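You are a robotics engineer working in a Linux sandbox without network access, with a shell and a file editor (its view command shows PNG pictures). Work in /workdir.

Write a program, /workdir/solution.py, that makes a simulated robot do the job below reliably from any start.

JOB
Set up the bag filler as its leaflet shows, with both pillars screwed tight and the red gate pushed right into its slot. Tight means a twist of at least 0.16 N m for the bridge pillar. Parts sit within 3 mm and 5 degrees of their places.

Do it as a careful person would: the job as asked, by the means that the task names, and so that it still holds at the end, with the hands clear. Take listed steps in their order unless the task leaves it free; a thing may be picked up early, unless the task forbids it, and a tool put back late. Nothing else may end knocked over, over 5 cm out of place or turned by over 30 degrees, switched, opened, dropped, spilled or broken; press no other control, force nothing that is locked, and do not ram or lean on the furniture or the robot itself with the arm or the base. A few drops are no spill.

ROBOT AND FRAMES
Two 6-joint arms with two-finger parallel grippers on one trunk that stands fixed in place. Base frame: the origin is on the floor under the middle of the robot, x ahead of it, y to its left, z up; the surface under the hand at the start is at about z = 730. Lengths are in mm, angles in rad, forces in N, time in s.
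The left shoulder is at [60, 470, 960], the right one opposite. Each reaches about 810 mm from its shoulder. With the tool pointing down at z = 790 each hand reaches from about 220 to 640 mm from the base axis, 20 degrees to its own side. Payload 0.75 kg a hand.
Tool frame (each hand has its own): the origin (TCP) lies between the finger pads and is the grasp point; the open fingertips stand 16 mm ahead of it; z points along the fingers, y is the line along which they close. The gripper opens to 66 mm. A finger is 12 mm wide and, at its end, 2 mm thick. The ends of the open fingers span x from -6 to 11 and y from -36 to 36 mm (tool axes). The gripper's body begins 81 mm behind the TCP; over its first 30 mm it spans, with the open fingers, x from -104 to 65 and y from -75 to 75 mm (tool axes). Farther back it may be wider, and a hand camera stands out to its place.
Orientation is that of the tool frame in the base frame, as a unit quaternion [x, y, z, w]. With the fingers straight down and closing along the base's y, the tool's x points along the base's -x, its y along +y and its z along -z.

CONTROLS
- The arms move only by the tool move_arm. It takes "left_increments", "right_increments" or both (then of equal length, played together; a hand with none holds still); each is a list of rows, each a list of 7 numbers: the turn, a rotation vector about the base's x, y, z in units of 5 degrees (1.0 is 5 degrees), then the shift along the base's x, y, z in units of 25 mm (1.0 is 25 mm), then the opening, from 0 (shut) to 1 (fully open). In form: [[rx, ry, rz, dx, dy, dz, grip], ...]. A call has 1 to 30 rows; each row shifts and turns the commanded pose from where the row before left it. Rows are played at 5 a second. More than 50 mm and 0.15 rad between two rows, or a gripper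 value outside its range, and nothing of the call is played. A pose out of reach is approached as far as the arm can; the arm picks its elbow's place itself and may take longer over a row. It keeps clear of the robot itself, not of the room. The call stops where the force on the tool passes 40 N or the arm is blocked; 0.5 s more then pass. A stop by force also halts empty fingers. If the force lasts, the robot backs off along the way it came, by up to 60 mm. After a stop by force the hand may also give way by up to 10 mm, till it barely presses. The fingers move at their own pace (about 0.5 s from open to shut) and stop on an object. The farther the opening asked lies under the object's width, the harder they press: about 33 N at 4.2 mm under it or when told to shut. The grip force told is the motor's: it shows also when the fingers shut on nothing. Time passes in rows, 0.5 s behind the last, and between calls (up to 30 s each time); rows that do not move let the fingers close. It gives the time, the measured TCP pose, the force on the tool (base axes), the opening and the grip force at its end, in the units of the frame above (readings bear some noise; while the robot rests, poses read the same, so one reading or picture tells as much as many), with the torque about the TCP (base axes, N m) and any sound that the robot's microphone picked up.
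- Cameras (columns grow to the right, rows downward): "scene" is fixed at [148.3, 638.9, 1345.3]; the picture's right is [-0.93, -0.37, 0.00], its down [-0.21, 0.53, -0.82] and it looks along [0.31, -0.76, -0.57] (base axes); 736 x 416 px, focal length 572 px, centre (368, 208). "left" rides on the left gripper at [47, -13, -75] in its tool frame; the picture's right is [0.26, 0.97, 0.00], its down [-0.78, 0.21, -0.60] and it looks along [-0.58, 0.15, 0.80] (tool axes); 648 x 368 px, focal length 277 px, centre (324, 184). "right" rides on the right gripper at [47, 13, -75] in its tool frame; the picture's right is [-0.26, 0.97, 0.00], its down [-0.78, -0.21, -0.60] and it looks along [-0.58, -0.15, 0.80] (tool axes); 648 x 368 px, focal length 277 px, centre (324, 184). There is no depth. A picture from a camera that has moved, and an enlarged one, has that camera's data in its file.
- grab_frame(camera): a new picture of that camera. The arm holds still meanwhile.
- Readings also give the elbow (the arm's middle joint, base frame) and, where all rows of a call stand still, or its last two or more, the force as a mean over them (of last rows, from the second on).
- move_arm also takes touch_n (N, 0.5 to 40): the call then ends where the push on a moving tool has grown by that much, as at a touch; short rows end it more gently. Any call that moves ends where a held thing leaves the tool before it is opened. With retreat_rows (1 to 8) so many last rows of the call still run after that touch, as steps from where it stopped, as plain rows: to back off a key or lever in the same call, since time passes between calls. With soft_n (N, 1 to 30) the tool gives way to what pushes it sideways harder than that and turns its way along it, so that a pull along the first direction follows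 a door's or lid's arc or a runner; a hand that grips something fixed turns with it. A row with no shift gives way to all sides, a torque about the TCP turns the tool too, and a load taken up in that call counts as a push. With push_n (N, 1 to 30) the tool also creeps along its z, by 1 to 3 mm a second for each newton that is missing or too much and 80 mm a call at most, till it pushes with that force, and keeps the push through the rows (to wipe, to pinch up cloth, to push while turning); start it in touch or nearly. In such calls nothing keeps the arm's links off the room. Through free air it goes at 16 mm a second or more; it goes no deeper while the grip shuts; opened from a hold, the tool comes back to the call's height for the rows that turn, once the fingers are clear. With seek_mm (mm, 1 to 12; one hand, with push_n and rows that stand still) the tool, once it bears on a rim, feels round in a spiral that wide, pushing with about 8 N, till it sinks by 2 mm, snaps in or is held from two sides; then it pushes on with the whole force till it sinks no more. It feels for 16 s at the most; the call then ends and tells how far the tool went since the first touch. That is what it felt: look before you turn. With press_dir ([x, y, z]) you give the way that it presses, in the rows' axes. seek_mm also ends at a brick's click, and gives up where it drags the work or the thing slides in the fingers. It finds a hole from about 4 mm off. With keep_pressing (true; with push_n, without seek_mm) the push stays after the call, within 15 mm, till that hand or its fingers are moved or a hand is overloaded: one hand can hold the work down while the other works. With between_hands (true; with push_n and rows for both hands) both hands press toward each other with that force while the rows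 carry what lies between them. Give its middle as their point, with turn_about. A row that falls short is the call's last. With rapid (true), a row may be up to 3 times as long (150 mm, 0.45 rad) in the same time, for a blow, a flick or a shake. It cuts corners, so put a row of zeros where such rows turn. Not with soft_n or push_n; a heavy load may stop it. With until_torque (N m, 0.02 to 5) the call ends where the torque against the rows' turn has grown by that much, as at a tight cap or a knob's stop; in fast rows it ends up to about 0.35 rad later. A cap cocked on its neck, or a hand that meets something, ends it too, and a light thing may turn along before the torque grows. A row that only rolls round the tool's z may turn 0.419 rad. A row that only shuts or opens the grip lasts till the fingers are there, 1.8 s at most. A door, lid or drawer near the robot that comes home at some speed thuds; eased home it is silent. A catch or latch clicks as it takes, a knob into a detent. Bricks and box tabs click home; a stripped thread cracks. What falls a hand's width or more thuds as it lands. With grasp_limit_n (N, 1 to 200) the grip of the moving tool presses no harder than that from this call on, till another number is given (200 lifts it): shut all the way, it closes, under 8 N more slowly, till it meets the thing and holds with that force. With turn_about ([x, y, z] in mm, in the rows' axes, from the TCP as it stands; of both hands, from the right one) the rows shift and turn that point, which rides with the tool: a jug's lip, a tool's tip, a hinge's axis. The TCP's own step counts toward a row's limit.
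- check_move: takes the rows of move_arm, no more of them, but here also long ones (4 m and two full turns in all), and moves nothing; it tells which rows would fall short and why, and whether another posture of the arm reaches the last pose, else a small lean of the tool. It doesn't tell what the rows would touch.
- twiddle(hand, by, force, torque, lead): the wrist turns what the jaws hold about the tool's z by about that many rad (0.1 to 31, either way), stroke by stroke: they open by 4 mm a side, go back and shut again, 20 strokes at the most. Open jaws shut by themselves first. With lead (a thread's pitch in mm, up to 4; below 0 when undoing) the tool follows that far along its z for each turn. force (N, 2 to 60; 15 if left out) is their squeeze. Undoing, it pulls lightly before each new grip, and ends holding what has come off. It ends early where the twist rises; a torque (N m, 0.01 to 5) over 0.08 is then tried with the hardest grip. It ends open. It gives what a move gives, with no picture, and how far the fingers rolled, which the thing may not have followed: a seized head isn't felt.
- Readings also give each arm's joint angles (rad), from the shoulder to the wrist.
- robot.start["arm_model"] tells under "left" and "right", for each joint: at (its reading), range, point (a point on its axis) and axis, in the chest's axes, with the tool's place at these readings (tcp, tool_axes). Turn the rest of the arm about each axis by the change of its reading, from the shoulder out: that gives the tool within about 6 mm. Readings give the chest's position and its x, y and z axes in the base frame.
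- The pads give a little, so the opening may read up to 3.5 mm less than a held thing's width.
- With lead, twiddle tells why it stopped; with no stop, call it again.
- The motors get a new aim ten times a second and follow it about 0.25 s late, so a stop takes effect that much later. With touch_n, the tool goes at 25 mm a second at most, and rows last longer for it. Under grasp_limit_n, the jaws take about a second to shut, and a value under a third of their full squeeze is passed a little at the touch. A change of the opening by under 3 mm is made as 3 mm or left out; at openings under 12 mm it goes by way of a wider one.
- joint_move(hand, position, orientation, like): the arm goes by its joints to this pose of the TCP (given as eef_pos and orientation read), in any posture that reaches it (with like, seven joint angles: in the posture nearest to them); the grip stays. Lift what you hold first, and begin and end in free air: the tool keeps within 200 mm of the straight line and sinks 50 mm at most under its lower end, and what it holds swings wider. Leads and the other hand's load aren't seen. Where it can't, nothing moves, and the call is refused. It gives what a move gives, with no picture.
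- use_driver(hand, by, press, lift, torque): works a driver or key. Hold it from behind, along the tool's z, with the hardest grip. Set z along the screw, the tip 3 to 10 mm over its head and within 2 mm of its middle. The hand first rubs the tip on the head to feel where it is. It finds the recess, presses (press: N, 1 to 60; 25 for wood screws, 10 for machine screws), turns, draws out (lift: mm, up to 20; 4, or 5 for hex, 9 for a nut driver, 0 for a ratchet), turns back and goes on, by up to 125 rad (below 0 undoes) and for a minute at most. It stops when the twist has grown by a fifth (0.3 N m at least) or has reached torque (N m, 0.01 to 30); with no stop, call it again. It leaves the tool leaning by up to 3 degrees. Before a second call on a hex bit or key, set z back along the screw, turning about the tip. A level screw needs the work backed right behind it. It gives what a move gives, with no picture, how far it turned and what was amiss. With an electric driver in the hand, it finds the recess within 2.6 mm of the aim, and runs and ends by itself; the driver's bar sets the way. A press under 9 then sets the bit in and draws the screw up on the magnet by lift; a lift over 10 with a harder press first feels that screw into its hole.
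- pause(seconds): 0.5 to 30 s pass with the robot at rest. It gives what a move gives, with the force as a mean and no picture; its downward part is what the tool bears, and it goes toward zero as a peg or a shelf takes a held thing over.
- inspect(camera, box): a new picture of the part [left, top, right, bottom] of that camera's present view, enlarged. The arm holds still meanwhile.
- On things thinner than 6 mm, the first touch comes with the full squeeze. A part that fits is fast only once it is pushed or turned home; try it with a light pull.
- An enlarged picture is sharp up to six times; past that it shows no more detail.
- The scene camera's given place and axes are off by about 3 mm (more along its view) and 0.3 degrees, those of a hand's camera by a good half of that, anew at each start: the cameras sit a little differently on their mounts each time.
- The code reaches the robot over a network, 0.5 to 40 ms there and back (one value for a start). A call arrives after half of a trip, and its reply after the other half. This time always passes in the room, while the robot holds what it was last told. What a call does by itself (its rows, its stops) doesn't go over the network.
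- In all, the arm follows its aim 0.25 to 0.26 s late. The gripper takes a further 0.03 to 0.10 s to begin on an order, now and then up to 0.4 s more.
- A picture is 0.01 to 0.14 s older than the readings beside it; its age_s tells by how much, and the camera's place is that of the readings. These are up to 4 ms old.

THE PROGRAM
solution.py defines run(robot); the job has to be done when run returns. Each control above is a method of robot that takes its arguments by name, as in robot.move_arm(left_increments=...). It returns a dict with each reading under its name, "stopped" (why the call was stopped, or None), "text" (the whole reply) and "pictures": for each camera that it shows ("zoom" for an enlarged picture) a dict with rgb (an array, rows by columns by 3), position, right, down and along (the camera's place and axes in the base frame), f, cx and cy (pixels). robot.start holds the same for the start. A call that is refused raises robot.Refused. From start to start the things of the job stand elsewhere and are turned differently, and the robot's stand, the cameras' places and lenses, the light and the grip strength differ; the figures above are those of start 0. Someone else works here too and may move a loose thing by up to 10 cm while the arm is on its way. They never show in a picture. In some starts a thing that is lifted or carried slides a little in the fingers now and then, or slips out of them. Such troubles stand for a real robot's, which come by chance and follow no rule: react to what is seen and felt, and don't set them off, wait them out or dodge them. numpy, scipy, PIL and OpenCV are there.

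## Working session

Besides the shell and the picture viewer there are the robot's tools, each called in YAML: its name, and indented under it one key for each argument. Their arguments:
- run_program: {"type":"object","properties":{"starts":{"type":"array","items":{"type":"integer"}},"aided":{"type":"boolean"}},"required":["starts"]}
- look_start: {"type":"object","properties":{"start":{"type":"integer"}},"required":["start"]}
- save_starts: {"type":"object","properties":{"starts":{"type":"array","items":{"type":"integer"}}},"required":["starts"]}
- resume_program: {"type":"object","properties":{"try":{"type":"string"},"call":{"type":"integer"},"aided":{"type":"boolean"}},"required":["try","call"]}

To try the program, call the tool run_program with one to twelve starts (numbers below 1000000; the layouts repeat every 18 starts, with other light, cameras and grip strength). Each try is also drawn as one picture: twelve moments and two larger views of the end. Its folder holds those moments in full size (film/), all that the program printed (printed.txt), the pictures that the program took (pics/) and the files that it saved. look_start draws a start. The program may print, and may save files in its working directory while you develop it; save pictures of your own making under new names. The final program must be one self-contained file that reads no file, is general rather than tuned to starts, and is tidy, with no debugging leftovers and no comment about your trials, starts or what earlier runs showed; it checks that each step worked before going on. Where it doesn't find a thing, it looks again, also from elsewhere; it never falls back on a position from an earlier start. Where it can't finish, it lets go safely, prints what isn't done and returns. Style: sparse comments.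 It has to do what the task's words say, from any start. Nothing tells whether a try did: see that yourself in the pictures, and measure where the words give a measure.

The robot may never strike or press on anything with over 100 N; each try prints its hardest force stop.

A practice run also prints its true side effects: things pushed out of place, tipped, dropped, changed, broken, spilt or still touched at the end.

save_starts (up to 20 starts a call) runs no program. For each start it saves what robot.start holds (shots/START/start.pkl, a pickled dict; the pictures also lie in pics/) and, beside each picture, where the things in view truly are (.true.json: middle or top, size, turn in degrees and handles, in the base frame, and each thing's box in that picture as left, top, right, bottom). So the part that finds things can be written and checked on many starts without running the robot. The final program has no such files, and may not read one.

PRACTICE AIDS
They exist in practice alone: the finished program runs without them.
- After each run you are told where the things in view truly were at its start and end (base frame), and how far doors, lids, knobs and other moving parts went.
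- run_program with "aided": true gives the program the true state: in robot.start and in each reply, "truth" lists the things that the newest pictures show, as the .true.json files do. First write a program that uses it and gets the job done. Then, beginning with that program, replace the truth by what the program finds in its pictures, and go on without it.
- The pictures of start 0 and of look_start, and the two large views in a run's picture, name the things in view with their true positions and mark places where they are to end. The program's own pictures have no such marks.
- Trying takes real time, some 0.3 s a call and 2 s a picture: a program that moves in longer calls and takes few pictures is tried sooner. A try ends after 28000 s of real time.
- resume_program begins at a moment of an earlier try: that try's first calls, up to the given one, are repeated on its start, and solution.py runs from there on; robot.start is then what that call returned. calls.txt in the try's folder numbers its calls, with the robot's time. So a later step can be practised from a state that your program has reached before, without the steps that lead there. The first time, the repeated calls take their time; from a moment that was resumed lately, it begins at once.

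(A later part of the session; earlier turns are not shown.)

```bash
cd /workdir && cat vis.py
```

```text
import cv2
import numpy as np
from scipy.spatial.transform import Rotation

EX, EY, EZ = np.eye(3)


def unit(v):
    return v / (np.linalg.norm(v, axis=-1, keepdims=True) + 1e-12)


def rot(v):
    return cv2.Rodrigues(np.asarray(v, float))[0]


def rotvec(R):
    return Rotation.from_matrix(R).as_rotvec()


def pose(p=(0, 0, 0), R=None):
    T = np.eye(4)
    T[:3, 3] = p
    if R is not None:
        T[:3, :3] = R
    return T


def flat(x, y, z, yaw=0.0):
    return pose((x, y, z), rot(EZ * yaw))


def inv(T):
    return np.linalg.inv(T)


def apply(T, P):
    return np.asarray(P) @ T[:3, :3].T + T[:3, 3]


def nudge(T, d):
    """T shifted by d[:3] and turned by d[3:] about its own origin, in the outer axes."""
    return pose(T[:3, 3] + d[:3], rot(d[3:]) @ T[:3, :3])


def gap(A, B):
    """The nudge that takes B to A."""
    return np.r_[A[:3, 3] - B[:3, 3], rotvec(A[:3, :3] @ B[:3, :3].T)]


def yaw_of(T):
    return np.arctan2(T[1, 0], T[0, 0])


BLUE, RED, YELLOW, WOOD, GREY, METAL, WHITE = range(7)
# Each colour is told from its surroundings by one mix of red, green and blue.
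MIX = np.array([[-1, 0, 1], [1, -1, 0], [.5, .5, -1], [1, 0, -1], [-1, 0, 1], [.6, .6, .6], [.6, .6, .6]], float)


class Box:
    def __init__(self, colour, lo, hi, round_by=0.0, lower_edges=True):
        self.colour, self.round, self.lower_edges = colour, round_by, lower_edges
        self.lo, self.hi = np.array(lo, float), np.array(hi, float)

    def edges(self, eye, step):
        lo, hi = self.lo + self.round, self.hi - self.round
        out = []
        for a in range(3):
            b, c = (a + 1) % 3, (a + 2) % 3
            n = int(np.clip((hi[a] - lo[a]) / step, 2, 60))
            along = lo[a] + (hi[a] - lo[a]) * (np.arange(n) + .7) / (n + .4)
            for sb in (-1, 1):
                for sc in (-1, 1):
                    if not self.lower_edges and ((b == 2 and sb < 0) or (c == 2 and sc < 0)):
                        continue
                    P = np.zeros((n, 3))
                    P[:, a], P[:, b], P[:, c] = along, (hi if sb > 0 else lo)[b], (hi if sc > 0 else lo)[c]
                    facing = int(sb * (eye[b] - P[0, b]) > self.round) + int(sc * (eye[c] - P[0, c]) > self.round)
                    if facing == 0 or (facing == 2 and self.round > .6):
                        continue
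                    T = np.tile(np.eye(3)[a], (n, 1))
                    corner = sb * np.eye(3)[b] + sc * np.eye(3)[c]
                    N = unit(np.cross(T[0], P[0] - eye))
                    N = N * np.sign(N @ corner + 1e-9)
                    P += self.round * (N if facing == 1 else corner * .7)
                    out.append((P, T, np.tile(N, (n, 1)), np.full(n, facing == 1)))
        return out

    def hides(self, P, eye, shrink):
        d = eye - P
        d = np.where(np.abs(d) < 1e-9, 1e-9, d)
        shrink = shrink + (self.round * .45 if shrink > 0 else 0)
        t1, t2 = (self.lo + shrink - P) / d, (self.hi - shrink - P) / d
        return np.maximum(np.minimum(t1, t2).max(1), 0) < np.minimum(np.maximum(t1, t2).min(1), 1)

    def distance(self, P):
        d = np.maximum(self.lo - P, P - self.hi)
        return np.linalg.norm(np.maximum(d, 0), axis=1) + np.minimum(d.max(1), 0)


class Lathe:
    """A turned solid: (radius, height) pairs from the bottom up, and further circles on its top."""

    def __init__(self, colour, profile, at=(0, 0), circles=(), smooth=(), solid=True):
        self.colour, self.profile, self.circles = colour, np.array(profile, float).reshape(-1, 2), circles
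        self.at, self.smooth, self.solid = np.array([at[0], at[1], 0.0]), smooth, solid

    def edges(self, eye, step):
        eye = eye - self.at
        out = []

        def ring(r, z):
            n = int(np.clip(2 * np.pi * r / step, 12, 90))
            a = np.arange(n) * 2 * np.pi / n
            U = np.c_[np.cos(a), np.sin(a), 0 * a]
            return U, U * r + EZ * z, np.cross(EZ, U)

        for r, z in self.circles:
            U, P, T = ring(r, z)
            out.append((P + self.at, T, U, np.zeros(len(P), bool)))
        if not len(self.profile):
            return out
        d = np.diff(self.profile, axis=0)
        normals = np.vstack([[0, -1], unit(np.c_[d[:, 1], -d[:, 0]]), [0, 1]])
        for i, (r, z) in enumerate(self.profile):
            U, P, T = ring(r, z)
            n0, n1 = (U * n[0] + EZ * n[1] for n in normals[i:i + 2])
            facing = sum((((eye - P) * n).sum(1) > 0).astype(int) for n in (n0, n1))
            keep = facing == 1 if i in self.smooth else facing > 0
            out.append((P[keep] + self.at, T[keep], (n0 + n1)[keep], facing[keep] == 1))
        for (r0, z0), (r1, z1), (nr, nz) in zip(self.profile, self.profile[1:], normals[1:]):
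            c = (r0 * nr - (eye[2] - z0) * nz) / (nr * np.hypot(*eye[:2]) + 1e-9) if nr > .2 else 2
            n = int(np.hypot(r1 - r0, z1 - z0) / step + .5)
            if abs(c) < .98 and n:
                for a in np.arctan2(eye[1], eye[0]) + np.array([-1, 1]) * np.arccos(c):
                    u = np.array([np.cos(a), np.sin(a), 0])
                    A, B = u * r0 + EZ * z0, u * r1 + EZ * z1
                    P = A + np.outer((np.arange(n) + .5) / n, B - A)
                    out.append((P + self.at, np.tile(unit(B - A), (n, 1)), np.tile(u * nr + EZ * nz, (n, 1)), np.ones(n, bool)))
        return out

    def hides(self, P, eye, shrink):
        hit = np.zeros(len(P), bool)
        if not self.solid:
            return hit
        P, d = P - self.at, eye - P
        dz = np.where(np.abs(d[:, 2]) < 1e-9, 1e-9, d[:, 2])
        for (r0, z0), (r1, z1) in zip(self.profile, self.profile[1:]):
            if z1 - z0 < 1:
                continue
            k = (r1 - r0) / (z1 - z0)
            ta, tb = (z0 + shrink - P[:, 2]) / dz, (z1 - shrink - P[:, 2]) / dz
            lo, hi = np.maximum(np.minimum(ta, tb), 0), np.minimum(np.maximum(ta, tb), 1)
            r, dr = r0 - shrink + k * (P[:, 2] - z0), k * dz
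            a = (d[:, :2] ** 2).sum(1) - dr ** 2
            b = (P[:, :2] * d[:, :2]).sum(1) - r * dr
            c = (P[:, :2] ** 2).sum(1) - r ** 2
            for t in (lo, hi, np.clip(-b / np.where(np.abs(a) < 1e-9, 1e-9, a), lo, hi)):
                hit |= (lo < hi) & (a * t * t + 2 * b * t + c < 0)
        return hit

    def distance(self, P):
        if not len(self.profile):
            return np.full(len(P), 1e3)
        r, z = np.hypot(*(P - self.at)[:, :2].T), P[:, 2]
        best = np.full(len(P), 1e3)
        for (r0, z0), (r1, z1) in zip(self.profile, self.profile[1:]):
            if z1 > z0:
                side = (r - np.interp(z, (z0, z1), (r0, r1))) * (z1 - z0) / np.hypot(r1 - r0, z1 - z0)
                d = np.c_[side, np.maximum(z0 - z, z - z1)]
                best = np.minimum(best, np.linalg.norm(np.maximum(d, 0), axis=1) + np.minimum(d.max(1), 0))
        return best


class Thing:
    def __init__(self, name, shape, T=None):
        self.name, self.shape, self.T, self.last = name, shape, T, None
        self.round = isinstance(shape[0], Lathe)

    def distance(self, P):
        P = apply(inv(self.T), P)
        return np.min([solid.distance(P) for solid in self.shape], axis=0)


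class Picture:
    def __init__(self, data):
        self.rgb = np.asarray(data["rgb"]).astype(np.float32)
        self.f, self.centre = float(data["f"]), np.array([data["cx"], data["cy"]], float) - .5
        axes = np.array([data["right"], data["down"], data["along"]], float).T
        self.told = pose(data["position"], Rotation.from_matrix(axes).as_matrix())
        self.size = np.array(self.rgb.shape[1::-1])
        self.soft = cv2.GaussianBlur(self.rgb, (0, 0), .7)
        self.blocked = np.zeros(self.rgb.shape[:2], np.uint8)

    def project(self, C):
        return C[..., :2] / np.maximum(C[..., 2:], 1e-3) * self.f + self.centre

    def sample(self, image, uv):
        uv = uv.astype(np.float32)
        return cv2.remap(image, uv[..., 0], uv[..., 1], cv2.INTER_LINEAR, borderMode=cv2.BORDER_REPLICATE)


def outline(pic, cam, thing, others, spacing=5.0):
    """Points on those edges of a thing that the picture should show."""
    rel = inv(cam) @ thing.T
    eye = inv(rel)[:3, 3]
    parts = []
    for k, solid in enumerate(thing.shape):
        if solid.colour is None:
            continue
        middle = (solid.lo + solid.hi) / 2 if isinstance(solid, Box) else solid.at + EZ * 20
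        step = max(spacing * np.linalg.norm(eye - middle) / pic.f, .6)
        parts += [(*e, np.full(len(e[0]), solid.colour), np.full(len(e[0]), k)) for e in solid.edges(eye, step)]
    P, T, N, rim, colour, index = (np.concatenate(x) for x in zip(*parts))
    C = apply(rel, P)
    uv = pic.project(C)
    keep = (C[:, 2] > 15) & (uv > 3).all(1) & (uv < pic.size - 4).all(1)
    keep[keep] = pic.blocked[uv[keep, 1].astype(int), uv[keep, 0].astype(int)] == 0
    for other in [thing] + [o for o in others if o is not thing and o.T is not None]:
        to = inv(other.T) @ thing.T
        for solid in other.shape:
            if keep.any():
                keep[keep] = ~solid.hides(apply(to, P[keep]), apply(to, eye), .3)
    P, T, N, rim, colour, index, C, uv = (x[keep] for x in (P, T, N, rim, colour, index, C, uv))
    t = unit(pic.project(C + .1 * T @ rel[:3, :3].T) - uv)
    n = np.c_[t[:, 1], -t[:, 0]]
    n *= np.where(((pic.project(C + .1 * N @ rel[:3, :3].T) - uv) * n).sum(1) < 0, -1, 1)[:, None]
    return dict(P=P, uv=uv, n=n, rim=rim, colour=colour, index=index)


def edge_strength(pic, E, offsets):
    """How much of an edge lies at each offset along each point's normal."""
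    n = E["n"][:, None]
    t = n[..., ::-1] * [1, -1]
    at = E["uv"][:, None] + n * offsets[None, :, None]
    slope = sum(pic.sample(pic.soft, at + t * k - n * .75) - pic.sample(pic.soft, at + t * k + n * .75) for k in (-1.3, 0, 1.3)) / 3
    own = (slope * MIX[E["colour"]][:, None]).sum(2)
    any_edge = np.linalg.norm(slope, axis=2) * .6
    coloured = (E["colour"] < METAL)[:, None]
    return np.where(coloured & E["rim"][:, None], np.maximum(own, 0), any_edge)


def find_edges(pic, E, reach):
    """The offset of the likeliest edge from each point, and a weight for it."""
    if not len(E["uv"]):
        return np.zeros(0), np.zeros(0)
    step = .5 if reach < 7 else 1.0
    offsets = np.arange(-reach, reach + .01, step)
    S = edge_strength(pic, E, offsets)
    peak = np.zeros(S.shape, bool)
    peak[:, 1:-1] = (S[:, 1:-1] >= S[:, :-2]) & (S[:, 1:-1] > S[:, 2:])
    score = np.where(peak, S / (S + 12), 0) * np.exp(-(offsets / reach) ** 2)
    k = np.clip(score.argmax(1), 1, len(offsets) - 2)
    i = np.arange(len(k))
    a, b, c = S[i, k - 1], S[i, k], S[i, k + 1]
    shift = offsets[k] + step * np.clip(.5 * (a - c) / np.minimum(a - 2 * b + c, -1e-6), -.5, .5)
    return shift, np.where(peak[i, k] & (b > 2.5), b * b / (b * b + 50), 0)


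def pixel_slopes(pic, cam, W, n, about):
    """How far world points move along their normals in the picture per nudge about a point."""
    C = apply(inv(cam), W)
    g = np.c_[n, -(n * C[:, :2]).sum(1) / C[:, 2]] * (pic.f / C[:, 2:]) @ cam[:3, :3].T
    return np.c_[g, np.cross(W - about, g)]


BOARD_TOP, BASE_TOP, STUD_TOP, STUD_Y = 739.0, 16.0, 28.0, 68.0
SHAPES = dict(
    board=[Box(GREY, (-159.5, -269.5, -1), (159.5, 269.5, 0)), Box(WOOD, (80, 135, 0), (120, 235, 16)),
           Box(WOOD, (60, -220, 0), (120, -160, 20)),
           Box(WOOD, (-100, 40, 0), (-50, 50, 18), 1), Box(WOOD, (-100, -50, 0), (-50, -40, 18), 1),
           Box(WOOD, (-79, 203, 0), (-71, 253, 12), 1), Box(WOOD, (-34, 203, 0), (-26, 253, 12), 1)],
    base=[Box(BLUE, (-49.8, -94.8, 2.2), (49.8, 94.8, 16.2), 3), Lathe(BLUE, [(31, 16), (31, 23)], circles=[(27.6, 23)])]
    + [Lathe(METAL, [(4, 16), (4, 27), (3.1, 28)], at=(0, y), smooth=(1, 2)) for y in (-STUD_Y, STUD_Y)],
    pillar=[Lathe(METAL, [(12, 0), (12, 47), (12.1, 48), (12.1, 82)], smooth=(2,)),
            Lathe(METAL, [(6, 82), (6, 95.8), (4.5, 99)], smooth=(1,))],
    cup=[Lathe(METAL, [(25.5, 0), (25.4, 38)], circles=[(23.4, 38)])],
    bridge=[Box(BLUE, (-15, -83, 16), (15, 83, 31)), Box(BLUE, (-23, -23, 16.2), (23, 23, 38)),
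            Box(BLUE, (-33, -23, 16.2), (-22, 23, 20.7)), Lathe(BLUE, [], circles=[(15.5, 38)])]
    + [Lathe(BLUE, [], at=(0, y), circles=[(6.3, 31)]) for y in (-STUD_Y, STUD_Y)] + [Lathe(None, [(15, 0), (15, 16)])],
    gate=[Box(RED, (-29.5, -17, 0), (36.4, 17, 3)), Box(RED, (-37.4, -12, 0), (-29.4, 12, 24), 2.1)],
    hopper=[Lathe(WHITE, [(18, 12), (18, 20), (42, 52), (42, 70)], circles=[(39.1, 70)], smooth=(1, 2)),
            Lathe(None, [(15, 0), (15, 12)])],
    cover=[Lathe(YELLOW, [(43, 7), (43, 10)]), Lathe(YELLOW, [(10.8, 10), (11.7, 23), (11.5, 27), (9.9, 30)], smooth=(1, 2)),
           Lathe(None, [(38, 0), (38, 7)])])

# One finger as two convex pieces, in tool axes, with y counted outward from its pad.
FINGER = [np.array([(x, y, z) for x, z, ys in piece for y in ys], float) for piece in (
    [(10.5, 14, (0, 2.5)), (-1.5, 14, (0, 2.5)), (22, -44, (3.5, 20)), (-28, -44, (3.5, 20))],
    [(21, -42, (4, 21)), (29, -49, (4, 23)), (30, -56, (4, 25)), (27, -63, (4, 26)), (22, -66, (4, 27)),
     (-28, -44, (4, 21)), (-33, -62, (4, 26))])]


def mask_fingers(pic, mount, width):
    for side in (-1, 1):
        for piece in FINGER:
            P = (piece + EY * width / 2) * [1, side, 1]
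            hull = cv2.convexHull(pic.project(apply(inv(mount), P)).clip(-2e4, 2e4).astype(np.int32))
            cv2.fillConvexPoly(pic.blocked, hull, 1)
    grow = int(pic.f / 277 * 7) * 2 + 1
    pic.blocked = cv2.dilate(pic.blocked, np.ones((grow, grow), np.uint8))


def solve_robust(J, shift, weight, prior, pull, scale):
    x = np.zeros(J.shape[1])
    for _ in range(4):
        w = weight / (1 + ((shift - J @ x) / scale) ** 2) ** 2
        H = J.T @ (J * w[:, None])
        x = np.linalg.solve(H + prior, J.T @ (w * shift) + prior @ pull)
    return x, H


def slide_to_fit(pic, cam, things, others, reach):
    """Turns the camera so that the coloured outlines fall on the picture's edges."""
    Es = [outline(pic, cam, t, others, 9) for t in things]
    E = {k: np.concatenate([e[k] for e in Es]) for k in Es[0]}
    E = {k: v[E["rim"] & (E["colour"] < METAL)] for k, v in E.items()}
    if len(E["uv"]) < 15:
        return cam
    span = int(reach * 1.5) + 12
    S = edge_strength(pic, E, np.arange(-span, span + 1.0))
    S = cv2.GaussianBlur((S / (S + 15)).astype(np.float32), (9, 1), 1.5)
    grid = np.arange(-reach, reach + 1, 2.0)
    moves = np.array([(u, v, a) for u in grid for v in grid for a in np.linspace(-1, 1, 9) * reach / 600])
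    arm = E["uv"] - pic.centre
    ray = np.c_[arm / pic.f, np.ones(len(arm))]
    J = pixel_slopes(pic, np.eye(4), ray, E["n"], np.zeros(3))[:, 3:]
    turns = np.c_[-moves[:, 1] / pic.f, moves[:, 0] / pic.f, moves[:, 2]]
    k = np.clip(np.rint(J @ turns.T).astype(int) + span, 0, 2 * span)
    score = S[np.arange(len(S))[:, None], k].mean(0) * (1 - .1 * (moves[:, :2] ** 2).sum(1) / reach ** 2)
    return cam @ pose(R=rot(-turns[score.argmax()]))


def fit_camera(pics, cam, things, others, reaches, sigma, guess=None):
    """The camera's pose from things of known place, with the share of their edges that was found."""
    prior = np.diag(1 / np.repeat(sigma, 3) ** 2)
    guess = cam if guess is None else guess
    H, share, count = np.zeros((6, 6)), 0.0, 0
    for reach in reaches:
        rows = []
        for pic in pics:
            for thing in things:
                E = outline(pic, cam, thing, others)
                rows.append((-pixel_slopes(pic, cam, apply(thing.T, E["P"]), E["n"], cam[:3, 3]), *find_edges(pic, E, reach)))
        J, shift, weight = (np.concatenate(x) for x in zip(*rows))
        if len(shift) < 10:
            break
        x, H = solve_robust(J, shift, weight * .3, prior, gap(guess, cam), reach / 3)
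        cam = nudge(cam, x)
        good = (np.abs(shift - J @ x) < 1.2) & (weight > .2)
        share, count = good.mean(), good.sum()
    return cam, H, share, count


SCATTER = np.random.default_rng(0).normal(size=(6000, 6))


def shift_group(group, about, d):
    centre = apply(group[0].T, about)
    for thing in group:
        thing.T = nudge(pose(centre), d) @ pose(-centre) @ thing.T


def outlines(views, group, others, about, spacing):
    for pic, cam in views:
        for thing in group:
            E = outline(pic, cam, thing, others, spacing)
            if len(E["uv"]):
                yield pic, E, pixel_slopes(pic, cam, apply(thing.T, E["P"]), E["n"], apply(group[0].T, about))


def hunt(views, group, others, spread, about, span=45):
    """Tries many nudges at once and keeps the one that puts most of the outline on edges."""
    rows = [(J, edge_strength(pic, E, np.arange(-span, span + .1, .5))) for pic, E, J in outlines(views, group, others, about, 5)]
    if not rows:
        return
    J, S = (np.concatenate(x)[::sum(len(r[0]) for r in rows) // 300 + 1] for x in zip(*rows))
    S = np.pad(S * S / (S * S + 100), ((0, 0), (1, 1))).astype(np.float32)
    moves = np.vstack([np.zeros(6), SCATTER * spread])
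    for blur, shrink in ((4, .3), (2, .1), (1, 0)):
        k = np.clip(np.rint(2 * (J @ moves.T + span) + 1).astype(int), 0, S.shape[1] - 1)
        score = np.take_along_axis(cv2.GaussianBlur(S, (17, 1), blur), k, 1).mean(0)
        best = moves[np.argsort(score * (.004 * ((moves / spread) ** 2).sum(1) - 1))[:25]]
        moves = np.vstack([best, (best[:, None] + SCATTER[:150] * spread * shrink).reshape(-1, 6)])
    shift_group(group, about, best[0])


def fit_thing(views, thing, others, spread, about=(0, 0, 0), riders=()):
    """Moves a thing, with its riders, onto its edges in (picture, camera pose) views; gives the share and count found."""
    spread, group, guess = np.array(spread, float), [thing, *riders], thing.T @ pose(about)
    hunt(views, group, others, spread, about)
    if spread.max() > 3:
        hunt(views, group, others, spread / 3, about)
    for reach in (4, 2.5, 2):
        rows = [(J, *find_edges(pic, E, reach)) for pic, E, J in outlines(views, group, others, about, 4)]
        if sum(len(r[0]) for r in rows) < 6:
            return 0.0, 0
        J, shift, weight = (np.concatenate(x) for x in zip(*rows))
        x, _ = solve_robust(J, shift, weight * .3, np.diag(spread ** -2), gap(guess, thing.T @ pose(about)), reach / 3)
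        shift_group(group, about, x)
    good = (np.abs(shift - J @ x) < 1.2) & (weight > .2)
    return good.mean(), good.sum()


# The lines of a finger's silhouette, in the same terms, with the number of points to take on each.
FINGER_LINES = [((-13.8, 3.53, -20.3), (-1, -.04, 15.08), 14), ((-1, -.04, 15.08), (8.7, .09, 15.33), 4),
                ((9.04, 3.07, 13.35), (15.5, 16.5, -18.24), 12)]


def fit_mount(pic, mount, width):
    """Where the camera truly sits on the hand, from the dark outline of the fingers."""
    ends = [(np.array(a), np.array(b), (k + 1) / (n + 1)) for a, b, n in FINGER_LINES for k in range(n)]
    P = np.array([(a + (b - a) * t + EY * width / 2) * [1, side, 1] for side in (-1, 1) for a, b, t in ends])
    T = np.array([(b - a) * [1, side, 1] for side in (-1, 1) for a, b, t in ends])
    sides = np.repeat([-1, 1], len(ends))[:, None]
    grey, told = pic.soft.mean(2), mount
    prior = np.diag(1 / np.repeat([1.7, .003], 3) ** 2)
    for reach in (14, 9, 5, 3, 2):
        uv = pic.project(apply(inv(mount), P))
        n = unit(pic.project(apply(inv(mount), P + T * .01)) - uv)[:, ::-1] * [1, -1] * sides
        offsets = np.arange(-reach, reach + .01, .25)
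        out, near, inner = (pic.sample(grey, uv[:, None] + n[:, None] * (offsets + k)[:, None]) for k in (.75, -.75, -2.5))
        S = (out - near) * (inner < 120)
        x, _ = solve_robust(-pixel_slopes(pic, mount, P, n, mount[:3, 3]), offsets[S.argmax(1)], (S.max(1) > 10) * 2.0,
                            prior, gap(told, mount), reach / 3)
        mount = nudge(mount, x)
    return mount if np.mean((np.abs(offsets[S.argmax(1)]) < 1) & (S.max(1) > 10)) > .6 else None


TINTS = {BLUE: (-1, 0, 1), RED: (1, -1, 0), YELLOW: (0, 1, -1)}
# The height within each thing at which its footprint is the easiest to spot from above.
LEVELS = dict(base=12, pillar=81, cup=37, bridge=25, gate=1.5, hopper=69, cover=8.5)


def likely_places(views, thing, floor, others, count, step=2.0):
    """Matches a thing's footprint against the pictures, warped to a view from above."""
    level, colour = LEVELS[thing.name], thing.shape[0].colour
    X, Y = np.meshgrid(np.arange(140, 720, step), np.arange(-540, 440, step))
    W = np.dstack([X, Y, np.full(X.shape, floor + level)])

    def streaks(image):
        g = np.dstack([cv2.Sobel(image, cv2.CV_32F, *d) / 8 for d in ((1, 0), (0, 1))]) @ np.array([1, 1j])
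        return g * g / (np.abs(g) ** 2 + 9)

    total, cover = np.zeros(X.shape, complex), np.full(X.shape, .3)
    for pic, cam in views:
        C = apply(inv(cam), W)
        uv = pic.project(C)
        seen = (C[..., 2] > 20) & (uv > 3).all(2) & (uv < pic.size - 4).all(2) & (pic.sample(pic.blocked, uv) == 0)
        rgb = pic.sample(pic.soft, uv)
        total += seen * (np.clip(rgb @ TINTS[colour] / (rgb.mean(2) + 20), 0, 1) if colour in TINTS else streaks(rgb.mean(2)))
        cover += seen
    taken = np.zeros(X.shape, bool)
    for other in others:
        if other.T is not None and other.name in LEVELS and other is not thing:
            at = np.dstack([X, Y, np.full(X.shape, other.T[2, 3] + LEVELS[other.name])])
            taken |= other.distance(at.reshape(-1, 3)).reshape(X.shape) < 4
    image = total / cover * ~taken
    span = np.arange(-120, 121, step) if not thing.round else np.arange(-60, 61, step)
    patch = np.dstack([*np.meshgrid(span, span), np.full((len(span),) * 2, level)])
    yaws = [0.0] if thing.round else np.radians(np.arange(-90, 90, 7.5))
    scores = []
    for yaw in yaws:
        d = Thing("", thing.shape, flat(0, 0, 0, yaw)).distance(patch.reshape(-1, 3)).reshape(patch.shape[:2])
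        if colour in TINTS:
            inside, around = d <= 0, (d > 4) & (d < 14)
            kernel = inside / inside.sum() - .7 * around / around.sum()
        else:
            kernel = np.conj(streaks(cv2.GaussianBlur((d <= 0) * np.float32(20), (0, 0), .7)))
        scores.append(cv2.filter2D(image.real, -1, kernel.real + 0.0, borderType=cv2.BORDER_CONSTANT)
                      - cv2.filter2D(image.imag, -1, kernel.imag + 0.0, borderType=cv2.BORDER_CONSTANT))
    best, turn = np.where(taken, -1, np.max(scores, axis=0)), np.argmax(scores, axis=0)
    places = []
    for _ in range(count):
        k = np.unravel_index(best.argmax(), best.shape)
        places += [flat(X[k], Y[k], floor, yaws[turn[k]] + half) for half in ([0] if thing.round else [0, np.pi])]
        best[np.hypot(X - X[k], Y - Y[k]) < 25] = -1
    return places
```

```bash
cd /workdir && cat arm.py; cat drops.py; cat full.py
```

```text
from vis import *
from scipy.linalg import block_diag

DOWN = np.diag([-1.0, 1.0, -1.0])
FULL_OPEN, EMPTY, REACH = 66.0, .25, 592.0
RIPPLE = np.repeat([.25, .0012], 3)


def aim(azimuth, tilt, roll=0.0):
    """Fingers leaning out from straight down toward an azimuth; the camera rides on the low side."""
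    return rot(EZ * azimuth) @ rot(-EY * tilt) @ DOWN @ rot(EZ * roll)


def between(A, B, mm=20.0, rad=.1, about=(0, 0, 0)):
    """Poses from A (left out) to B, along which the given point of the tool goes straight."""
    A, B = A @ pose(about), B @ pose(about)
    d = gap(B, A)
    n = int(max(np.linalg.norm(d[:3]) / mm, np.linalg.norm(d[3:]) / rad)) + 1
    return [nudge(A, d * (k + 1) / n) @ pose(-np.asarray(about, float)) for k in range(n)]


class Trouble(Exception):
    pass


class Arm:
    """One arm, steered by the pose its hand truly has, which its own camera teaches it."""

    def __init__(self, robot, side):
        self.robot, self.side = robot, side
        self.sign = 1 if side == "left" else -1
        start, model = robot.start, robot.start["arm_model"][side]
        points = np.array(model["point"])
        self.shoulder = points[1] + start["chest position"]
        self.upper, self.fore = np.linalg.norm(points[3] - points[1]), np.linalg.norm(points[5] - points[3])
        self.hand = np.linalg.norm(model["tcp"] - points[5])
        self.crook = np.arcsin(np.hypot(*(points[3] - points[1])[:2]) / self.upper) * np.sign(
            (points[3] - points[1])[:2] @ (points[5] - points[1])[:2]) - model["at"][1]
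        self.mirror = np.array([-self.sign, 1, 1, -self.sign, 1, -self.sign])
        self.limits = np.array(model["range"])[[0, 1, 3, 4, 5, 6]]
        self.read(start)
        self.lens = Picture(start["pictures"][side])
        self.mount = inv(self.told) @ self.lens.told
        self.calibrated = False
        self.bias, self.way, self.going, self.calls = np.zeros(6), np.zeros(6), np.zeros(6), 0
        self.order = self.forward(self.q + self.friction(self.q)[0])
        self.grip = min(self.width / FULL_OPEN, 1.0)
        self.sights, self.trend, self.ripples, self.epoch = [], None, None, 0
        self.offset = np.zeros(6)
        self.held = self.hold = self.gripped = None

    def chain(self, q):
        R0 = rot(EZ * q[0])
        R1 = R0 @ rot(EY * (q[1] + q[2]))
        R2 = R1 @ rot(EZ * q[3])
        R = R2 @ rot(EY * q[4]) @ rot(EZ * q[5])
        elbow = self.shoulder + R0 @ rot(EY * (q[1] + self.crook))[:, 2] * self.upper
        wrist = elbow + R1[:, 2] * self.fore
        axes = np.array([EZ, R0[:, 1], R0[:, 1], R1[:, 2], R2[:, 1], R[:, 2]])
        return pose(wrist + R[:, 2] * self.hand, R), axes, np.array([self.shoulder] * 2 + [elbow] + [wrist] * 3)

    def forward(self, q):
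        return self.chain(q)[0]

    def jacobian(self, q):
        T, axes, points = self.chain(q)
        return np.vstack([np.cross(axes, T[:3, 3] - points).T, axes.T])

    def joints(self, T, reach=605.0):
        """Joint angles with the elbow up and the wrist bent down, or None."""
        w = T[:3, 3] - T[:3, 2] * self.hand - self.shoulder
        d = np.linalg.norm(w)
        if not 200 < d < reach:
            return None
        d = min(d, self.upper + self.fore - .05)
        lift = np.arctan2(np.hypot(*w[:2]), w[2]) - np.arccos((self.upper ** 2 + d * d - self.fore ** 2) / (2 * self.upper * d))
        bend = np.pi - np.arccos((self.upper ** 2 + self.fore ** 2 - d * d) / (2 * self.upper * self.fore))
        waist = np.arctan2(w[1], w[0])
        M = (rot(EZ * waist) @ rot(EY * (lift + bend))).T @ T[:3, :3]
        return np.array([waist, lift - self.crook, bend + self.crook,
                         np.arctan2(M[1, 2], M[0, 2]), np.arccos(np.clip(M[2, 2], -1, 1)), np.arctan2(M[2, 1], -M[2, 0])])

    def friction(self, q):
        """By how much each joint hangs behind its order, and the dead band around that."""
        out = self.upper * np.sin(q[1] + self.crook) + self.fore * np.sin(q[1] + q[2])
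        return np.array([0, -.041 * out, -7, 0, 0, 0]) / 1e3, np.array([1.8, .029 * out, 6.5, 2.8, 2.8, 2.5]) / 1e3

    def read(self, reply):
        self.told = pose(reply[self.side + "_eef_pos"], Rotation.from_quat(reply[self.side + "_orientation"]).as_matrix())
        q = self.joints(self.told)
        self.q = np.array(reply[self.side + "_joint angles"])[[0, 1, 3, 4, 5, 6]] * self.mirror if q is None else q
        self.width, self.squeeze = reply[self.side + "_grip_width"], reply[self.side + "_gripper_force"]
        self.force, self.moment = np.array(reply[self.side + "_force"]), np.array(reply[self.side + "_moment"])

    def traits(self, q):
        T, J = self.forward(q), self.jacobian(q)
        own = np.kron(np.eye(2), T[:3, :3])
        swivel = np.r_[np.cross(EZ, T[:3, 3] - EX * 450), EZ]
        return np.c_[J * .02, own * [1, 1, 1, .03, .03, .03], np.diag([6, 6, 3, .003, .003, .003]), swivel * .015,
                     (J * J[2] / 500)[:, 1:5] * .01]

    def nearness(self, q, epoch):
        qs, epochs = (np.array([s[k] for s in self.sights]) for k in ("q", "epoch"))
        return np.exp(-(((qs - q) / [.3, .3, .4, .6, .6, 1]) ** 2).sum(1) / 2) * (1 + 2 * (epochs == epoch))

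    def learn(self, true, information):
        """Takes in the pose that the hand was seen to have."""
        noise = np.linalg.inv(information + np.diag([1e-3] * 3 + [10.0] * 3)) + np.diag([.12] * 3 + [.0006] * 3) ** 2
        sight = dict(q=self.q, epoch=self.epoch, traits=self.traits(self.q), error=gap(true, self.told), noise=noise)
        self.sights = self.sights[:4] + self.sights[4:][-55:] + [sight]
        F = np.vstack([s["traits"] for s in self.sights])
        K = F @ F.T + np.kron([self.nearness(s["q"], s["epoch"]) for s in self.sights], np.diag(RIPPLE ** 2))
        weights = np.linalg.solve(K + block_diag(*(s["noise"] for s in self.sights)), np.concatenate([s["error"] for s in self.sights]))
        self.trend, self.ripples = F.T @ weights, weights.reshape(-1, 6) * RIPPLE ** 2
        self.offset = np.mean([s["error"] for s in self.sights], axis=0)

    def error(self, q):
        """How far the hand truly is from where these joint angles put it."""
        return self.traits(q) @ self.trend + self.nearness(q, self.epoch) @ self.ripples if self.sights else np.zeros(6)

    @property
    def pose(self):
        return nudge(self.told, self.error(self.q))

    @property
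    def slipped(self):
        return self.held is not None and self.width < max(self.gripped - 3, EMPTY)

    def joints_for(self, T):
        q = self.joints(T, 604) if self.joints(T, 604) is not None else self.q
        for _ in range(2):
            q = self.joints(nudge(T, -self.error(q)), 604)
            if q is None:
                raise Trouble("a pose is out of the %s arm's reach" % self.side)
        return q

    def play(self, orders, grips=None, **options):
        """Sends the arm through these ordered poses."""
        grips = [self.grip] * len(orders) if grips is None else grips
        rows, last = [], self.order
        for T, grip in zip(orders, grips):
            for step in between(last, T, 48, .145):
                d = gap(step, last)
                rows.append((step, [*(d[3:] / np.radians(5)), *(d[:3] / 25), grip]))
                last = step
        for k in range(0, len(rows), 30):
            part = rows[k:k + 30]
            reply = self.robot.move_arm(**{self.side + "_increments": [[float(v) for v in r[1]] for r in part]}, **options)
            self.read(reply)
            self.calls, self.going = self.calls + 1, np.zeros(6)
            self.order, self.grip = part[-1][0], part[-1][1][6]
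            if reply["stopped"]:
                self.order, self.way = self.told, np.zeros(6)
                break
        return reply

    def order_for(self, q, way):
        hang, band = self.friction(q)
        return self.forward(q + hang + self.bias + way * band)

    def trace(self, qs, start=None):
        """Orders that lead each joint along its angles, with the dead band taken up ahead of it."""
        last = self.q if start is None else start
        orders = []
        for q in qs:
            way = np.clip(self.way + (q - last) / .001, -1, 1)
            if not orders and np.abs(way - self.way)[1:3].max() > .7:
                orders.append(self.order_for(last, way * .8))
            orders.append(self.order_for(q, way))
            self.way, last = way, q
        return orders

    def follow(self, path, free=True, **options):
        return self.run([self.joints_for(T) for T in path], free, **options)

    def run(self, qs, free=True, **options):
        before = self.q
        reply = self.play(self.trace(qs), **options)
        if free and not reply["stopped"]:
            moved = (np.abs(self.q - before) > .003) & (np.abs(self.way) > .9)
            self.bias += np.where(moved, .5 * np.clip(qs[-1] - self.q, -.02, .02), 0)
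        return reply

    def miss(self, T, point):
        return gap(T @ pose(point), self.pose @ pose(point))

    def jacobian_at(self, point):
        J = self.jacobian(self.q)
        J[:3] += np.cross(J[3:].T, self.told[:3, :3] @ point).T
        return J

    def trim(self, miss, point):
        """A joint step that takes up a small miss of a point of the tool and leaves the sticky elbow alone."""
        scale = np.array([1, 1, 1, 50, 50, 70])
        A = self.jacobian_at(point) * scale[:, None]
        return np.linalg.solve(A.T @ A + np.diag([350, 400, 1e5, 40, 40, 20]) ** 2, A.T @ (miss * scale))

    def step(self, dq, learn=True):
        """Orders the joints on by dq, and takes up the dead band of those that are not yet under way."""
        hang, band = self.friction(self.q)
        before, ordered = self.q, self.joints(self.order, 700)
        way = np.sign(dq) * (np.abs(dq) > [.0008, .002, .002, .0008, .0008, .0008])
        slack = np.clip((self.q + hang + self.bias + way * band * .8 - ordered) * way, 0, 2 * band) * (way != self.going)
        reply = self.play([self.forward(ordered + dq + way * slack)])
        if not reply["stopped"]:
            self.way = np.where(way, way, self.way)
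            self.going = np.sign(self.q - before) * (np.abs(self.q - before) > .001)
            moved = learn & ((self.q - before) * way > .003)
            self.bias += np.where(moved, .3 * (self.joints(self.order, 700) - self.q - hang - self.bias - way * band), 0)
        return reply

    def lead(self, A, B, frame, point, steer, may_rise=False):
        """A step from A to B, outward, that takes up the given shares of the miss in a frame's x, y, z, roll and yaw.
        The shoulder and the elbow jerk when they turn round, so they keep their way."""
        axes = np.kron(np.eye(2), frame[:3, :3].T)[[0, 1, 2, 3, 5]] * np.c_[[.3, 1, 1, 50, 40]]
        J, ahead = self.jacobian_at(point), gap(B @ pose(point), A @ pose(point))
        bend = np.clip(np.linalg.solve(J, ahead)[2], -.04, 0)
        wanted = axes @ (ahead - J[:, 2] * bend) + axes @ self.miss(A, point) * steer
        for free in ([0, 1, 3, 4, 5], [0, 3, 4, 5]):
            dq = np.eye(6)[2] * bend
            dq[free] = np.linalg.lstsq(axes @ J[:, free], wanted, rcond=None)[0]
            if dq[1] >= 0 or may_rise:
                return self.step(dq, learn=False)

    def settle(self, T, point, mm=.6, rad=.014, tall=3.0, tries=9):
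        """Small corrections till a point of the tool is over its place; gives the miss."""
        for k in range(tries + 1):
            miss = self.miss(T, point)
            rough = abs(miss[2]) > tall or np.linalg.norm(miss[3:]) > rad or np.hypot(*miss[:2]) > 3
            if k == tries or not (rough or np.hypot(*miss[:2]) > mm):
                return miss
            self.step(.8 * (self.joints_for(T) - self.q if rough else self.trim(miss * [1, 1, 0, 1, 1, 1], point)))

    def relax(self):
        """Takes the strain out of the joints without moving them."""
        self.way = np.zeros(6)
        self.play([self.order_for(self.q, self.way)])

    def go(self, T, mm=20.0, rad=.1):
        return self.follow(between(self.pose, T, mm, rad))

    def set_grip(self, width, **options):
        self.epoch += 1
        return self.play([self.order], [float(np.clip(width / FULL_OPEN, 0, 1))], **options)

    def sync(self):
        """Makes the robot's ordered pose known again. In free air only."""
        quat = Rotation.from_matrix(self.order[:3, :3]).as_quat()
        like = np.insert(self.q * self.mirror, 2, 0)
        self.read(self.robot.joint_move(hand=self.side, position=self.order[:3, 3].tolist(), orientation=quat.tolist(), like=like.tolist()))
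        self.bias, self.calls = np.zeros(6), 0

    def picture(self, box=None):
        data = (self.robot.grab_frame(camera=self.side)["pictures"][self.side] if box is None
                else self.robot.inspect(camera=self.side, box=box)["pictures"]["zoom"])
        pic = Picture(data)
        if not self.calibrated:
            mount = fit_mount(pic, self.mount, self.width)
            if mount is not None:
                self.mount, self.calibrated = mount, True
        mask_fingers(pic, self.mount, self.width)
        return pic
import sys; sys.path.insert(0,'/workdir')
from mon import *
def drop(job,part,rng):
    seats=dict(pillar=(0,68,21),gate=(-18,0,103),**{k:v[0] for k,v in SEATS.items()})
    stages=plan_move(job.arms,part,job.base.T@pose(seats[part.name]),job.board,job.obstacles(part))[1]
    job.grasp(part,stages); arm=job.busy
    arm.go(raised(arm.pose,37),6)
    arm.go(in_reach(arm,pose((*rng.normal(size=2)*5,rng.uniform(12,35)))@arm.pose),8)
    w=arm.width; arm.play([arm.order],[(w+5)/66]); arm.play([arm.order]*3); arm.set_grip(0)
def run(robot):
    try: main(robot)
    except: log(traceback.format_exc())
def main(robot):
    robot=start(robot); job=Job(robot); job.wake(); job.prepare()
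    rng=np.random.default_rng(int(abs(job.board.T[0,3]*1000))%100000)
    for part in [job.hopper,job.cover,job.gate,job.bridge,job.cup,job.pillars[0]]:
        try:
            drop(job,part,rng); arm=job.busy
            job.back_off(arm); n0=S['n']
            places=sorted([apply(job.board.T,(x,y,250)) for x,y in SURVEY],key=lambda at: np.linalg.norm((at-part.last[:3,3])[:2]))
            for at in places[:6]:
                arm=job.arms[int(at[1]<0)]
                job.travel(arm,in_reach(arm,pose(at,aim(-arm.sign*.25,0)))); job.look(arm)
            job.travel(job.busy,job.home(job.busy))
            tr=robot.grab_frame(camera='scene')['truth']
            log('DROP',part.name,n0+1,S['n'],[(t['centre'],t['yaw'],t['tilt'],t['foot_top_z']) for t in tr if t['name'].split()[-1]==part.name],'from',part.last[:3,3].round())
            pickle.dump((part.name,part.last,tr,n0+1,S['n']),open('drop_%s.pkl'%part.name,'wb'))
        except Trouble as e:
            log('FAIL',part.name,e)
            try: job.back_off(job.busy)
            except Trouble: pass
import sys; sys.path.insert(0,'/workdir')
from mon import *
def run(robot):
    try: J.run(start(robot))
    except: log(traceback.format_exc())
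    class R: robot=S['robot']
    truth(R); log('END')
```

View /workdir/start0/pics/000_scene.png

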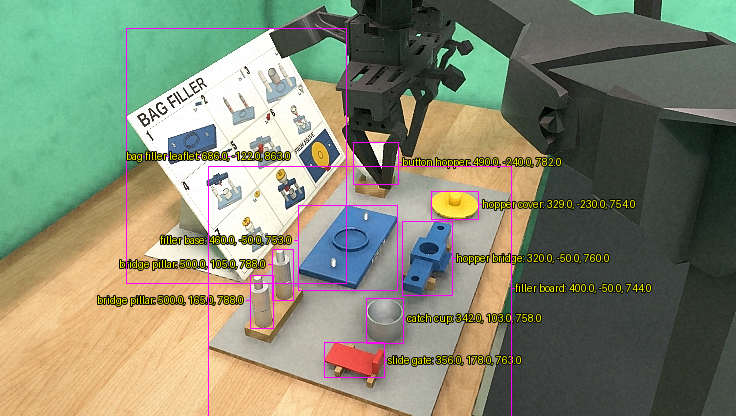

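```bash
cd /workdir && cat mon.py | head -120; cat lk.py; ls runs | tail -22; grep -h DROP runs/061_*/mon.txt runs/060_*/mon.txt | grep -E 'hopper|pillar' | cut -c1-220
```

```text
"""Development monitor: wraps the job's methods to log what they do."""
import sys,time,traceback,functools
from dev import *
import job as J, vis as V, arm as A, plan as P
from job import *
from geo import draw,savem
def deg(d): return np.r_[d[:3],np.degrees(d[3:])]
LOG=open('mon.txt','w'); S=dict(n=0,depth=0,robot=None)
def log(*a):
    print('%4d'%(S['robot'].n if S['robot'] else 0),' '*S['depth']+' '.join(('%.2f'%x if isinstance(x,(float,np.floating)) else str(x)) for x in a),file=LOG,flush=True)
def wrap(obj,name,after=None,before=None):
    f=getattr(obj,name)
    @functools.wraps(f)
    def g(*a,**k):
        st=before(*a,**k) if before else None
        S['depth']+=1
        try: r=f(*a,**k)
        except Exception as e:
            if not hasattr(e,'told'): e.told=1; log('!!',name,type(e).__name__,e)
            raise
        finally: S['depth']-=1
        if after: after(st,r,*a,**k)
        return r
    setattr(obj,name,g)
def truth(job,names=None):
    r=job.robot.grab_frame(camera='scene'); tr=r.get('truth')
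    if tr is None: return
    tr=tr['things'] if isinstance(tr,dict) else tr
    log('TRUTH',' | '.join('%s %s y%d t%d z%d'%(t['name'].split()[-1],[int(c) for c in t['centre'][:2]],t['yaw']+90,t['tilt'],t['foot_top_z'][0]) for t in tr if (names is None or t['name'].split()[-1] in names) and 'leaflet' not in t['name']))
fits=[]
wrap(J,'fit_camera',lambda st,r,*a,**k: fits.append('cam %.2f/%d'%r[2:]))
wrap(J,'fit_thing',lambda st,r,*a,**k: fits.append('%s %.2f/%d'%(a[1].name,*r)))
def take():
    s=' '.join(fits[-10:]); fits.clear(); return s
def look_b(job,arm,*a,**k): fits.clear(); return arm.pose,arm.hold,job.base.T
def look_a(st,r,job,arm,*a,**k):
    S['n']+=1; cv2.imwrite('o%03d.jpg'%S['n'],draw(r[0],r[1],job.things())[...,::-1])
    pickle.dump(dict(rgb=r[0].rgb.astype(np.uint8),f=r[0].f,centre=r[0].centre,blocked=np.packbits(r[0].blocked),cam=r[1],mount=arm.mount,hold=arm.hold,first=arm.first_hold,held=arm.held and arm.held.name,width=arm.width,things=[(t.name,t.T) for t in job.things()]),open('l%03d.pkl'%S['n'],'wb'))
    for p,c in S.pop('side',[]): cv2.imwrite('s%03d.jpg'%S['n'],draw(p,c,job.things())[...,::-1])
    if arm.held is job.gate and job.bridge in job.mounted: log('NOSE',nose(job),'true',tnose(job.robot.last.get('truth',[])))
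    log('look',S['n'],arm.side[0],arm.pose[:3,3].round(1),'surp',deg(gap(arm.pose,st[0])),'base',deg(gap(job.base.T,st[2]))[[0,1,5]],take(),*(['hold',deg(gap(arm.hold@pose(apply(inv(arm.first_hold),PAD)),arm.first_hold@pose(apply(inv(arm.first_hold),PAD))))] if arm.held else []))
wrap(Job,'look',look_a,look_b)
wrap(Job,'watch',lambda st,r,job,arm,part,*a,**k: log('watch',part.name,part.T[:3,3],'moved',deg(gap(part.T,st)),take()),lambda job,arm,part,*a,**k: part.T)
wrap(Job,'spot',lambda st,r,job,views,part,*a,**k: log('spot',part.name,None if part.T is None else (part.T[:3,3],round(np.degrees(yaw_of(part.T)))),take()))
wrap(Job,'find_board',lambda st,r,job: log('board',job.board.T[:3,3],np.degrees(yaw_of(job.board.T)),take()))
wrap(Arm,'settle',lambda st,r,arm,*a,**k: log('settle',S['robot'].n-st,deg(r)),lambda *a,**k:S['robot'].n)
wrap(Arm,'set_grip',lambda st,r,arm,w,**k: log('grip',w,arm.width,arm.squeeze,'shift',deg(gap(arm.pose,st))),lambda arm,*a,**k:arm.pose)
def play_a(st,r,arm,*a,**k):
    if r['stopped'] or r.get('sound'): log('** stopped',r['stopped'],'sound',r.get('sound'))
wrap(Arm,'play',play_a)
wrap(Job,'lower',lambda st,r,job,arm,at,a,*c,**k: log('lower',S['robot'].n-st,'to',a,'reached',r,'off',deg(gap(arm.pose,at(r))),'F',arm.force),lambda *a,**k:S['robot'].n)
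tws=[]
wrap(Job,'twist',lambda st,r,job,arm: tws.append(r))
wrap(Job,'tighten',lambda st,r,job,arm,*a: (log('TIGHTEN',r,np.array(tws)),tws.clear()))
wrap(Job,'pillar_height',lambda st,r,*a: log('height',r))
def conf_a(st,r,job,arm,part,seat,*a,**k): log('confirm',part.name,deg(gap(part.T,job.base.T@seat)),take()); truth(job,('base',part.name))
wrap(Job,'confirm',conf_a)
def stg(s): return '%s t%d w%d az%d>%d to %s cost %.1f'%(s.arm.side,round(np.degrees(np.arccos(np.clip(-s.tool[2,2],-1,1)))),s.grip.width,np.degrees(yaw_of(s.pick)+s.grip.heading),np.degrees(yaw_of(s.place)+s.grip.heading),s.place[:3,3].round(),s.cost)
def grasp_a(st,r,job,part,stages): job.busy.first_hold=job.busy.hold
wrap(Job,'grasp',grasp_a,lambda job,part,s: log('PICK',part.name,len(s),stg(s[0])))
Arm.first_hold=None
def rec_b(job,afresh): log('RECOVER',afresh); truth(job)
wrap(Job,'recover',None,rec_b)
wrap(Job,'notice_moves',lambda st,r,*a: log('others',take()))
def side_a(st,r,job,part): S['side']=r; fits.append('SIDE%d'%len(r))
wrap(Job,'side_views',side_a)
def tnose(tr):
    g=[t for t in tr if 'gate' in t['name']]; b=[t for t in tr if t['name']=='filler base']
    if not g or not b: return None
    g=g[0]; b=b[0]
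    G=pose(g['centre'],rot(EZ*np.radians(g['yaw']+90))@rot(EY*np.radians(g['tilt'])))@pose((.5,0,-12))
    return np.r_[apply(inv(flat(*b['centre'][:2],821,np.radians(b['yaw']+90)))@G,NOSE)-MOUTH,g['tilt'],g['yaw']-b['yaw']].round(1)
def nose(job):
    G=inv(job.bridge.T)@job.gate.T; return np.r_[apply(G,NOSE)-MOUTH,np.degrees(rotvec(G[:3,:3]))].round(1)
wrap(Job,'lip_misplaced',lambda st,r,*a: r and log('** lip flipped'))
def carry_on(robot,folder,n):
    try:
        job=restore(robot,folder,n)
        for step in job.steps()[len(job.mounted)+1:]: job.attempt(*step[1:])
        print('all done')
    except: log(traceback.format_exc())
    class R: robot=S['robot']
    truth(R); log('END')
for n in('mount','set_pillar','slide_gate','prepare','finish','lift','travel','bring','enter_slot'): wrap(Job,n)
def att_a(st,r,job,*a,**k): save(job)
wrap(Job,'attempt',att_a)
wrap(J,'plan_strokes',lambda st,r,*a: log('STROKES',r[0].side,round(np.degrees(np.arccos(np.clip(-r[1][2,2],-1,1)))),np.degrees(r[2]),np.degrees(r[3])))
for n in('put','release','screw','survey'): wrap(Job,n,None,lambda *a,n=n,**k: log(n.upper()))
def zoom(job,arm,at,name,w=160):
    cam=arm.pose@arm.mount; C=apply(inv(cam),at); u,v=C[:2]/C[2]*277+[324,184]; h=w*368//648
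    box=[int(np.clip(u-w/2,0,648-w)),int(np.clip(v-h/2,0,368-h))]; box+=[box[0]+w,box[1]+h]
    z=arm.picture(box); cv2.imwrite(name+'.png',z.rgb.astype(np.uint8)[...,::-1]); cv2.imwrite(name+'o.png',draw(z,cam,job.things())[...,::-1])
    pickle.dump((z,cam,[(t.name,t.T) for t in job.things()]),open(name+'.pkl','wb'))
def start(robot,n=0):
    S['robot']=Log(robot); S['robot'].n=n; return S['robot']
def save(job):
    r=job.robot; job.robot=None
    for a in job.arms: a.robot=None
    pickle.dump(job,open('state_%d.pkl'%r.n,'wb')); log('STATE',r.n)
    job.robot=r
    for a in job.arms: a.robot=r
def restore(robot,folder,n):
    job=pickle.load(open('/workdir/runs/%s/state_%d.pkl'%(folder,n),'rb')); job.robot=start(robot,n)
    for a in job.arms:
        a.robot=job.robot; a.going=getattr(a,'going',np.zeros(6))
        if not hasattr(a,'lens'): a.lens=Picture(load('/workdir/runs/%s/log.pkl'%folder)[0][2]['pictures'][a.side])
    for t in [job.board,job.base,*job.parts]: t.shape=SHAPES[t.name]; t.last=getattr(t,'last',None)
    job.blind=getattr(job,'blind',0); job.hold_seen=False; job.stages=getattr(job,'stages',[])
    return job
class Replay(Log):
    def __init__(s,robot,folder,upto):
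        s.old=load('/workdir/runs/%s/log.pkl'%folder)[:upto+1]; s.r=robot; s.start=s.old[0][2]; s.Refused=robot.Refused if robot else Exception
        s.f=open('log.pkl','wb'); s.n=0; s.put('start',{},s.start)
    def __getattr__(s,name):
        def f(**k):
            s.n+=1
            if s.n<len(s.old):
                assert s.old[s.n][0]==name,(s.n,name,s.old[s.n][0])
                k,r=s.old[s.n][1:]
            else: r=getattr(s.r,name)(**k)
"""offline access to stored looks: python3 lk.py run n [scale [x0 y0 x1 y1]] -> tmp/a.png"""
import sys,glob; from dev import *; from vis import *; from geo import draw,savem
def folder(run): return sorted(glob.glob('/workdir/runs/%s*'%run))[0]
def look(run,n):
    d=pickle.load(open('%s/l%03d.pkl'%(folder(run),n),'rb'))
    p=Picture(dict(rgb=d['rgb'],f=d['f'],cx=d['centre'][0]+.5,cy=d['centre'][1]+.5,right=EX,down=EY,along=EZ,position=EX*0))
    p.blocked=np.unpackbits(d['blocked'])[:p.blocked.size].reshape(p.blocked.shape)
    return p,d,[Thing(n,SHAPES[n],T) for n,T in d['things']]
if __name__=='__main__':
    s=float(sys.argv[3]) if len(sys.argv)>3 else 1; ims=[]
    for n in sys.argv[2].split(','):
        p,d,W=look(sys.argv[1],int(n)); im=draw(p,d['cam'],W,s)
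        if len(sys.argv)>4:
            x0,y0,x1,y1=(int(int(v)*s) for v in sys.argv[4:8]); im=im[y0:y1,x0:x1]
        ims.append(im)
    savem(ims,'/workdir/tmp/a.png',min(len(ims),max(1,int(1900//ims[0].shape[1]))))
059_start52
059_start53
059_start54
059_start55
059_start56
060_start0
060_start1
060_start16
060_start2
060_start3
060_start6
060_start7
060_start9
061_start0
061_start1
061_start16
061_start2
061_start3
061_start6
061_start7
061_start9
r015
  53 DROP hopper 11 16 [([469.0, -224.0, 784.0], -108.0, 63, [716.0, 852.0])] from [ 492. -239.  813.]
 245 DROP pillar 61 66 [([500.0, 165.0, 788.0], -90.0, 0, [739.0, 838.0]), ([500.0, 105.0, 788.0], -90.0, 0, [739.0, 838.0])] from [497. 167. 793.]
  55 DROP hopper 11 16 [([525.0, -188.0, 778.0], -137.0, 82, [727.0, 830.0])] from [ 547. -240.  800.]
 254 DROP pillar 61 66 [([606.0, 178.0, 753.0], -36.0, 112, [721.0, 785.0]), ([550.0, 105.0, 788.0], -90.0, 0, [739.0, 838.0])] from [556. 165. 791.]
  53 DROP hopper 11 16 [([481.0, -317.0, 778.0], -115.0, 83, [724.0, 831.0])] from [ 546. -346.  807.]
 237 DROP pillar 61 66 [([883.0, 335.0, 742.0], 47.0, 90, [725.0, 759.0]), ([550.0, 5.0, 788.0], -90.0, 0, [739.0, 838.0])] from [550.  65. 790.]
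  54 DROP hopper 11 16 [([557.0, -274.0, 764.0], -88.0, 70, [704.0, 824.0])] from [ 484. -293.  802.]
  52 DROP hopper 11 16 [([560.0, -179.0, 764.0], -90.0, 70, [704.0, 824.0])] from [ 472. -193.  804.]
 232 DROP pillar 61 66 [([500.0, 215.0, 788.0], -90.0, 0, [739.0, 838.0]), ([500.0, 157.0, 788.0], -113.0, 0, [739.0, 838.0])] from [498. 147. 791.]
  58 DROP hopper 11 16 [([555.0, -238.0, 778.0], -20.0, 82, [719.0, 838.0])] from [ 526. -291.  809.]
  56 DROP hopper 11 16 [([497.0, -348.0, 794.0], -93.0, 0, [759.0, 829.0])] from [ 505. -348.  811.]
  57 DROP hopper 11 16 [([554.0, -262.0, 773.0], -67.0, 87, [716.0, 829.0])] from [ 480. -290.  796.]
 246 DROP pillar 61 66 [([444.0, 109.0, 758.0], -65.0, 103, [732.0, 784.0]), ([500.0, 55.0, 788.0], -90.0, 0, [739.0, 838.0])] from [511. 121. 793.]
  55 DROP hopper 11 16 [([436.0, -223.0, 778.0], -109.0, 82, [723.0, 833.0])] from [ 488. -239.  809.]
  53 DROP hopper 11 16 [([609.0, -254.0, 764.0], -83.0, 71, [696.0, 831.0])] from [ 546. -242.  805.]
  52 DROP hopper 11 16 [([526.0, -291.0, 779.0], -137.0, 85, [726.0, 831.0])] from [ 547. -346.  807.]
  52 DROP hopper 11 16 [([558.0, -254.0, 764.0], -114.0, 71, [697.0, 831.0])] from [ 487. -291.  801.]
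  61 DROP hopper 11 16 [([628.0, -223.0, 765.0], -118.0, 180, [730.0, 800.0])] from [ 472. -191.  803.]
  56 DROP hopper 11 16 [([540.0, -239.0, 778.0], -12.0, 82, [719.0, 838.0])] from [ 530. -295.  820.]
  52 DROP hopper 11 16 [([497.0, -347.0, 794.0], -93.0, 0, [759.0, 829.0])] from [ 506. -349.  810.]
  52 DROP hopper 11 16 [([513.0, -275.0, 784.0], -69.0, 64, [717.0, 852.0])] from [ 479. -291.  795.]
```

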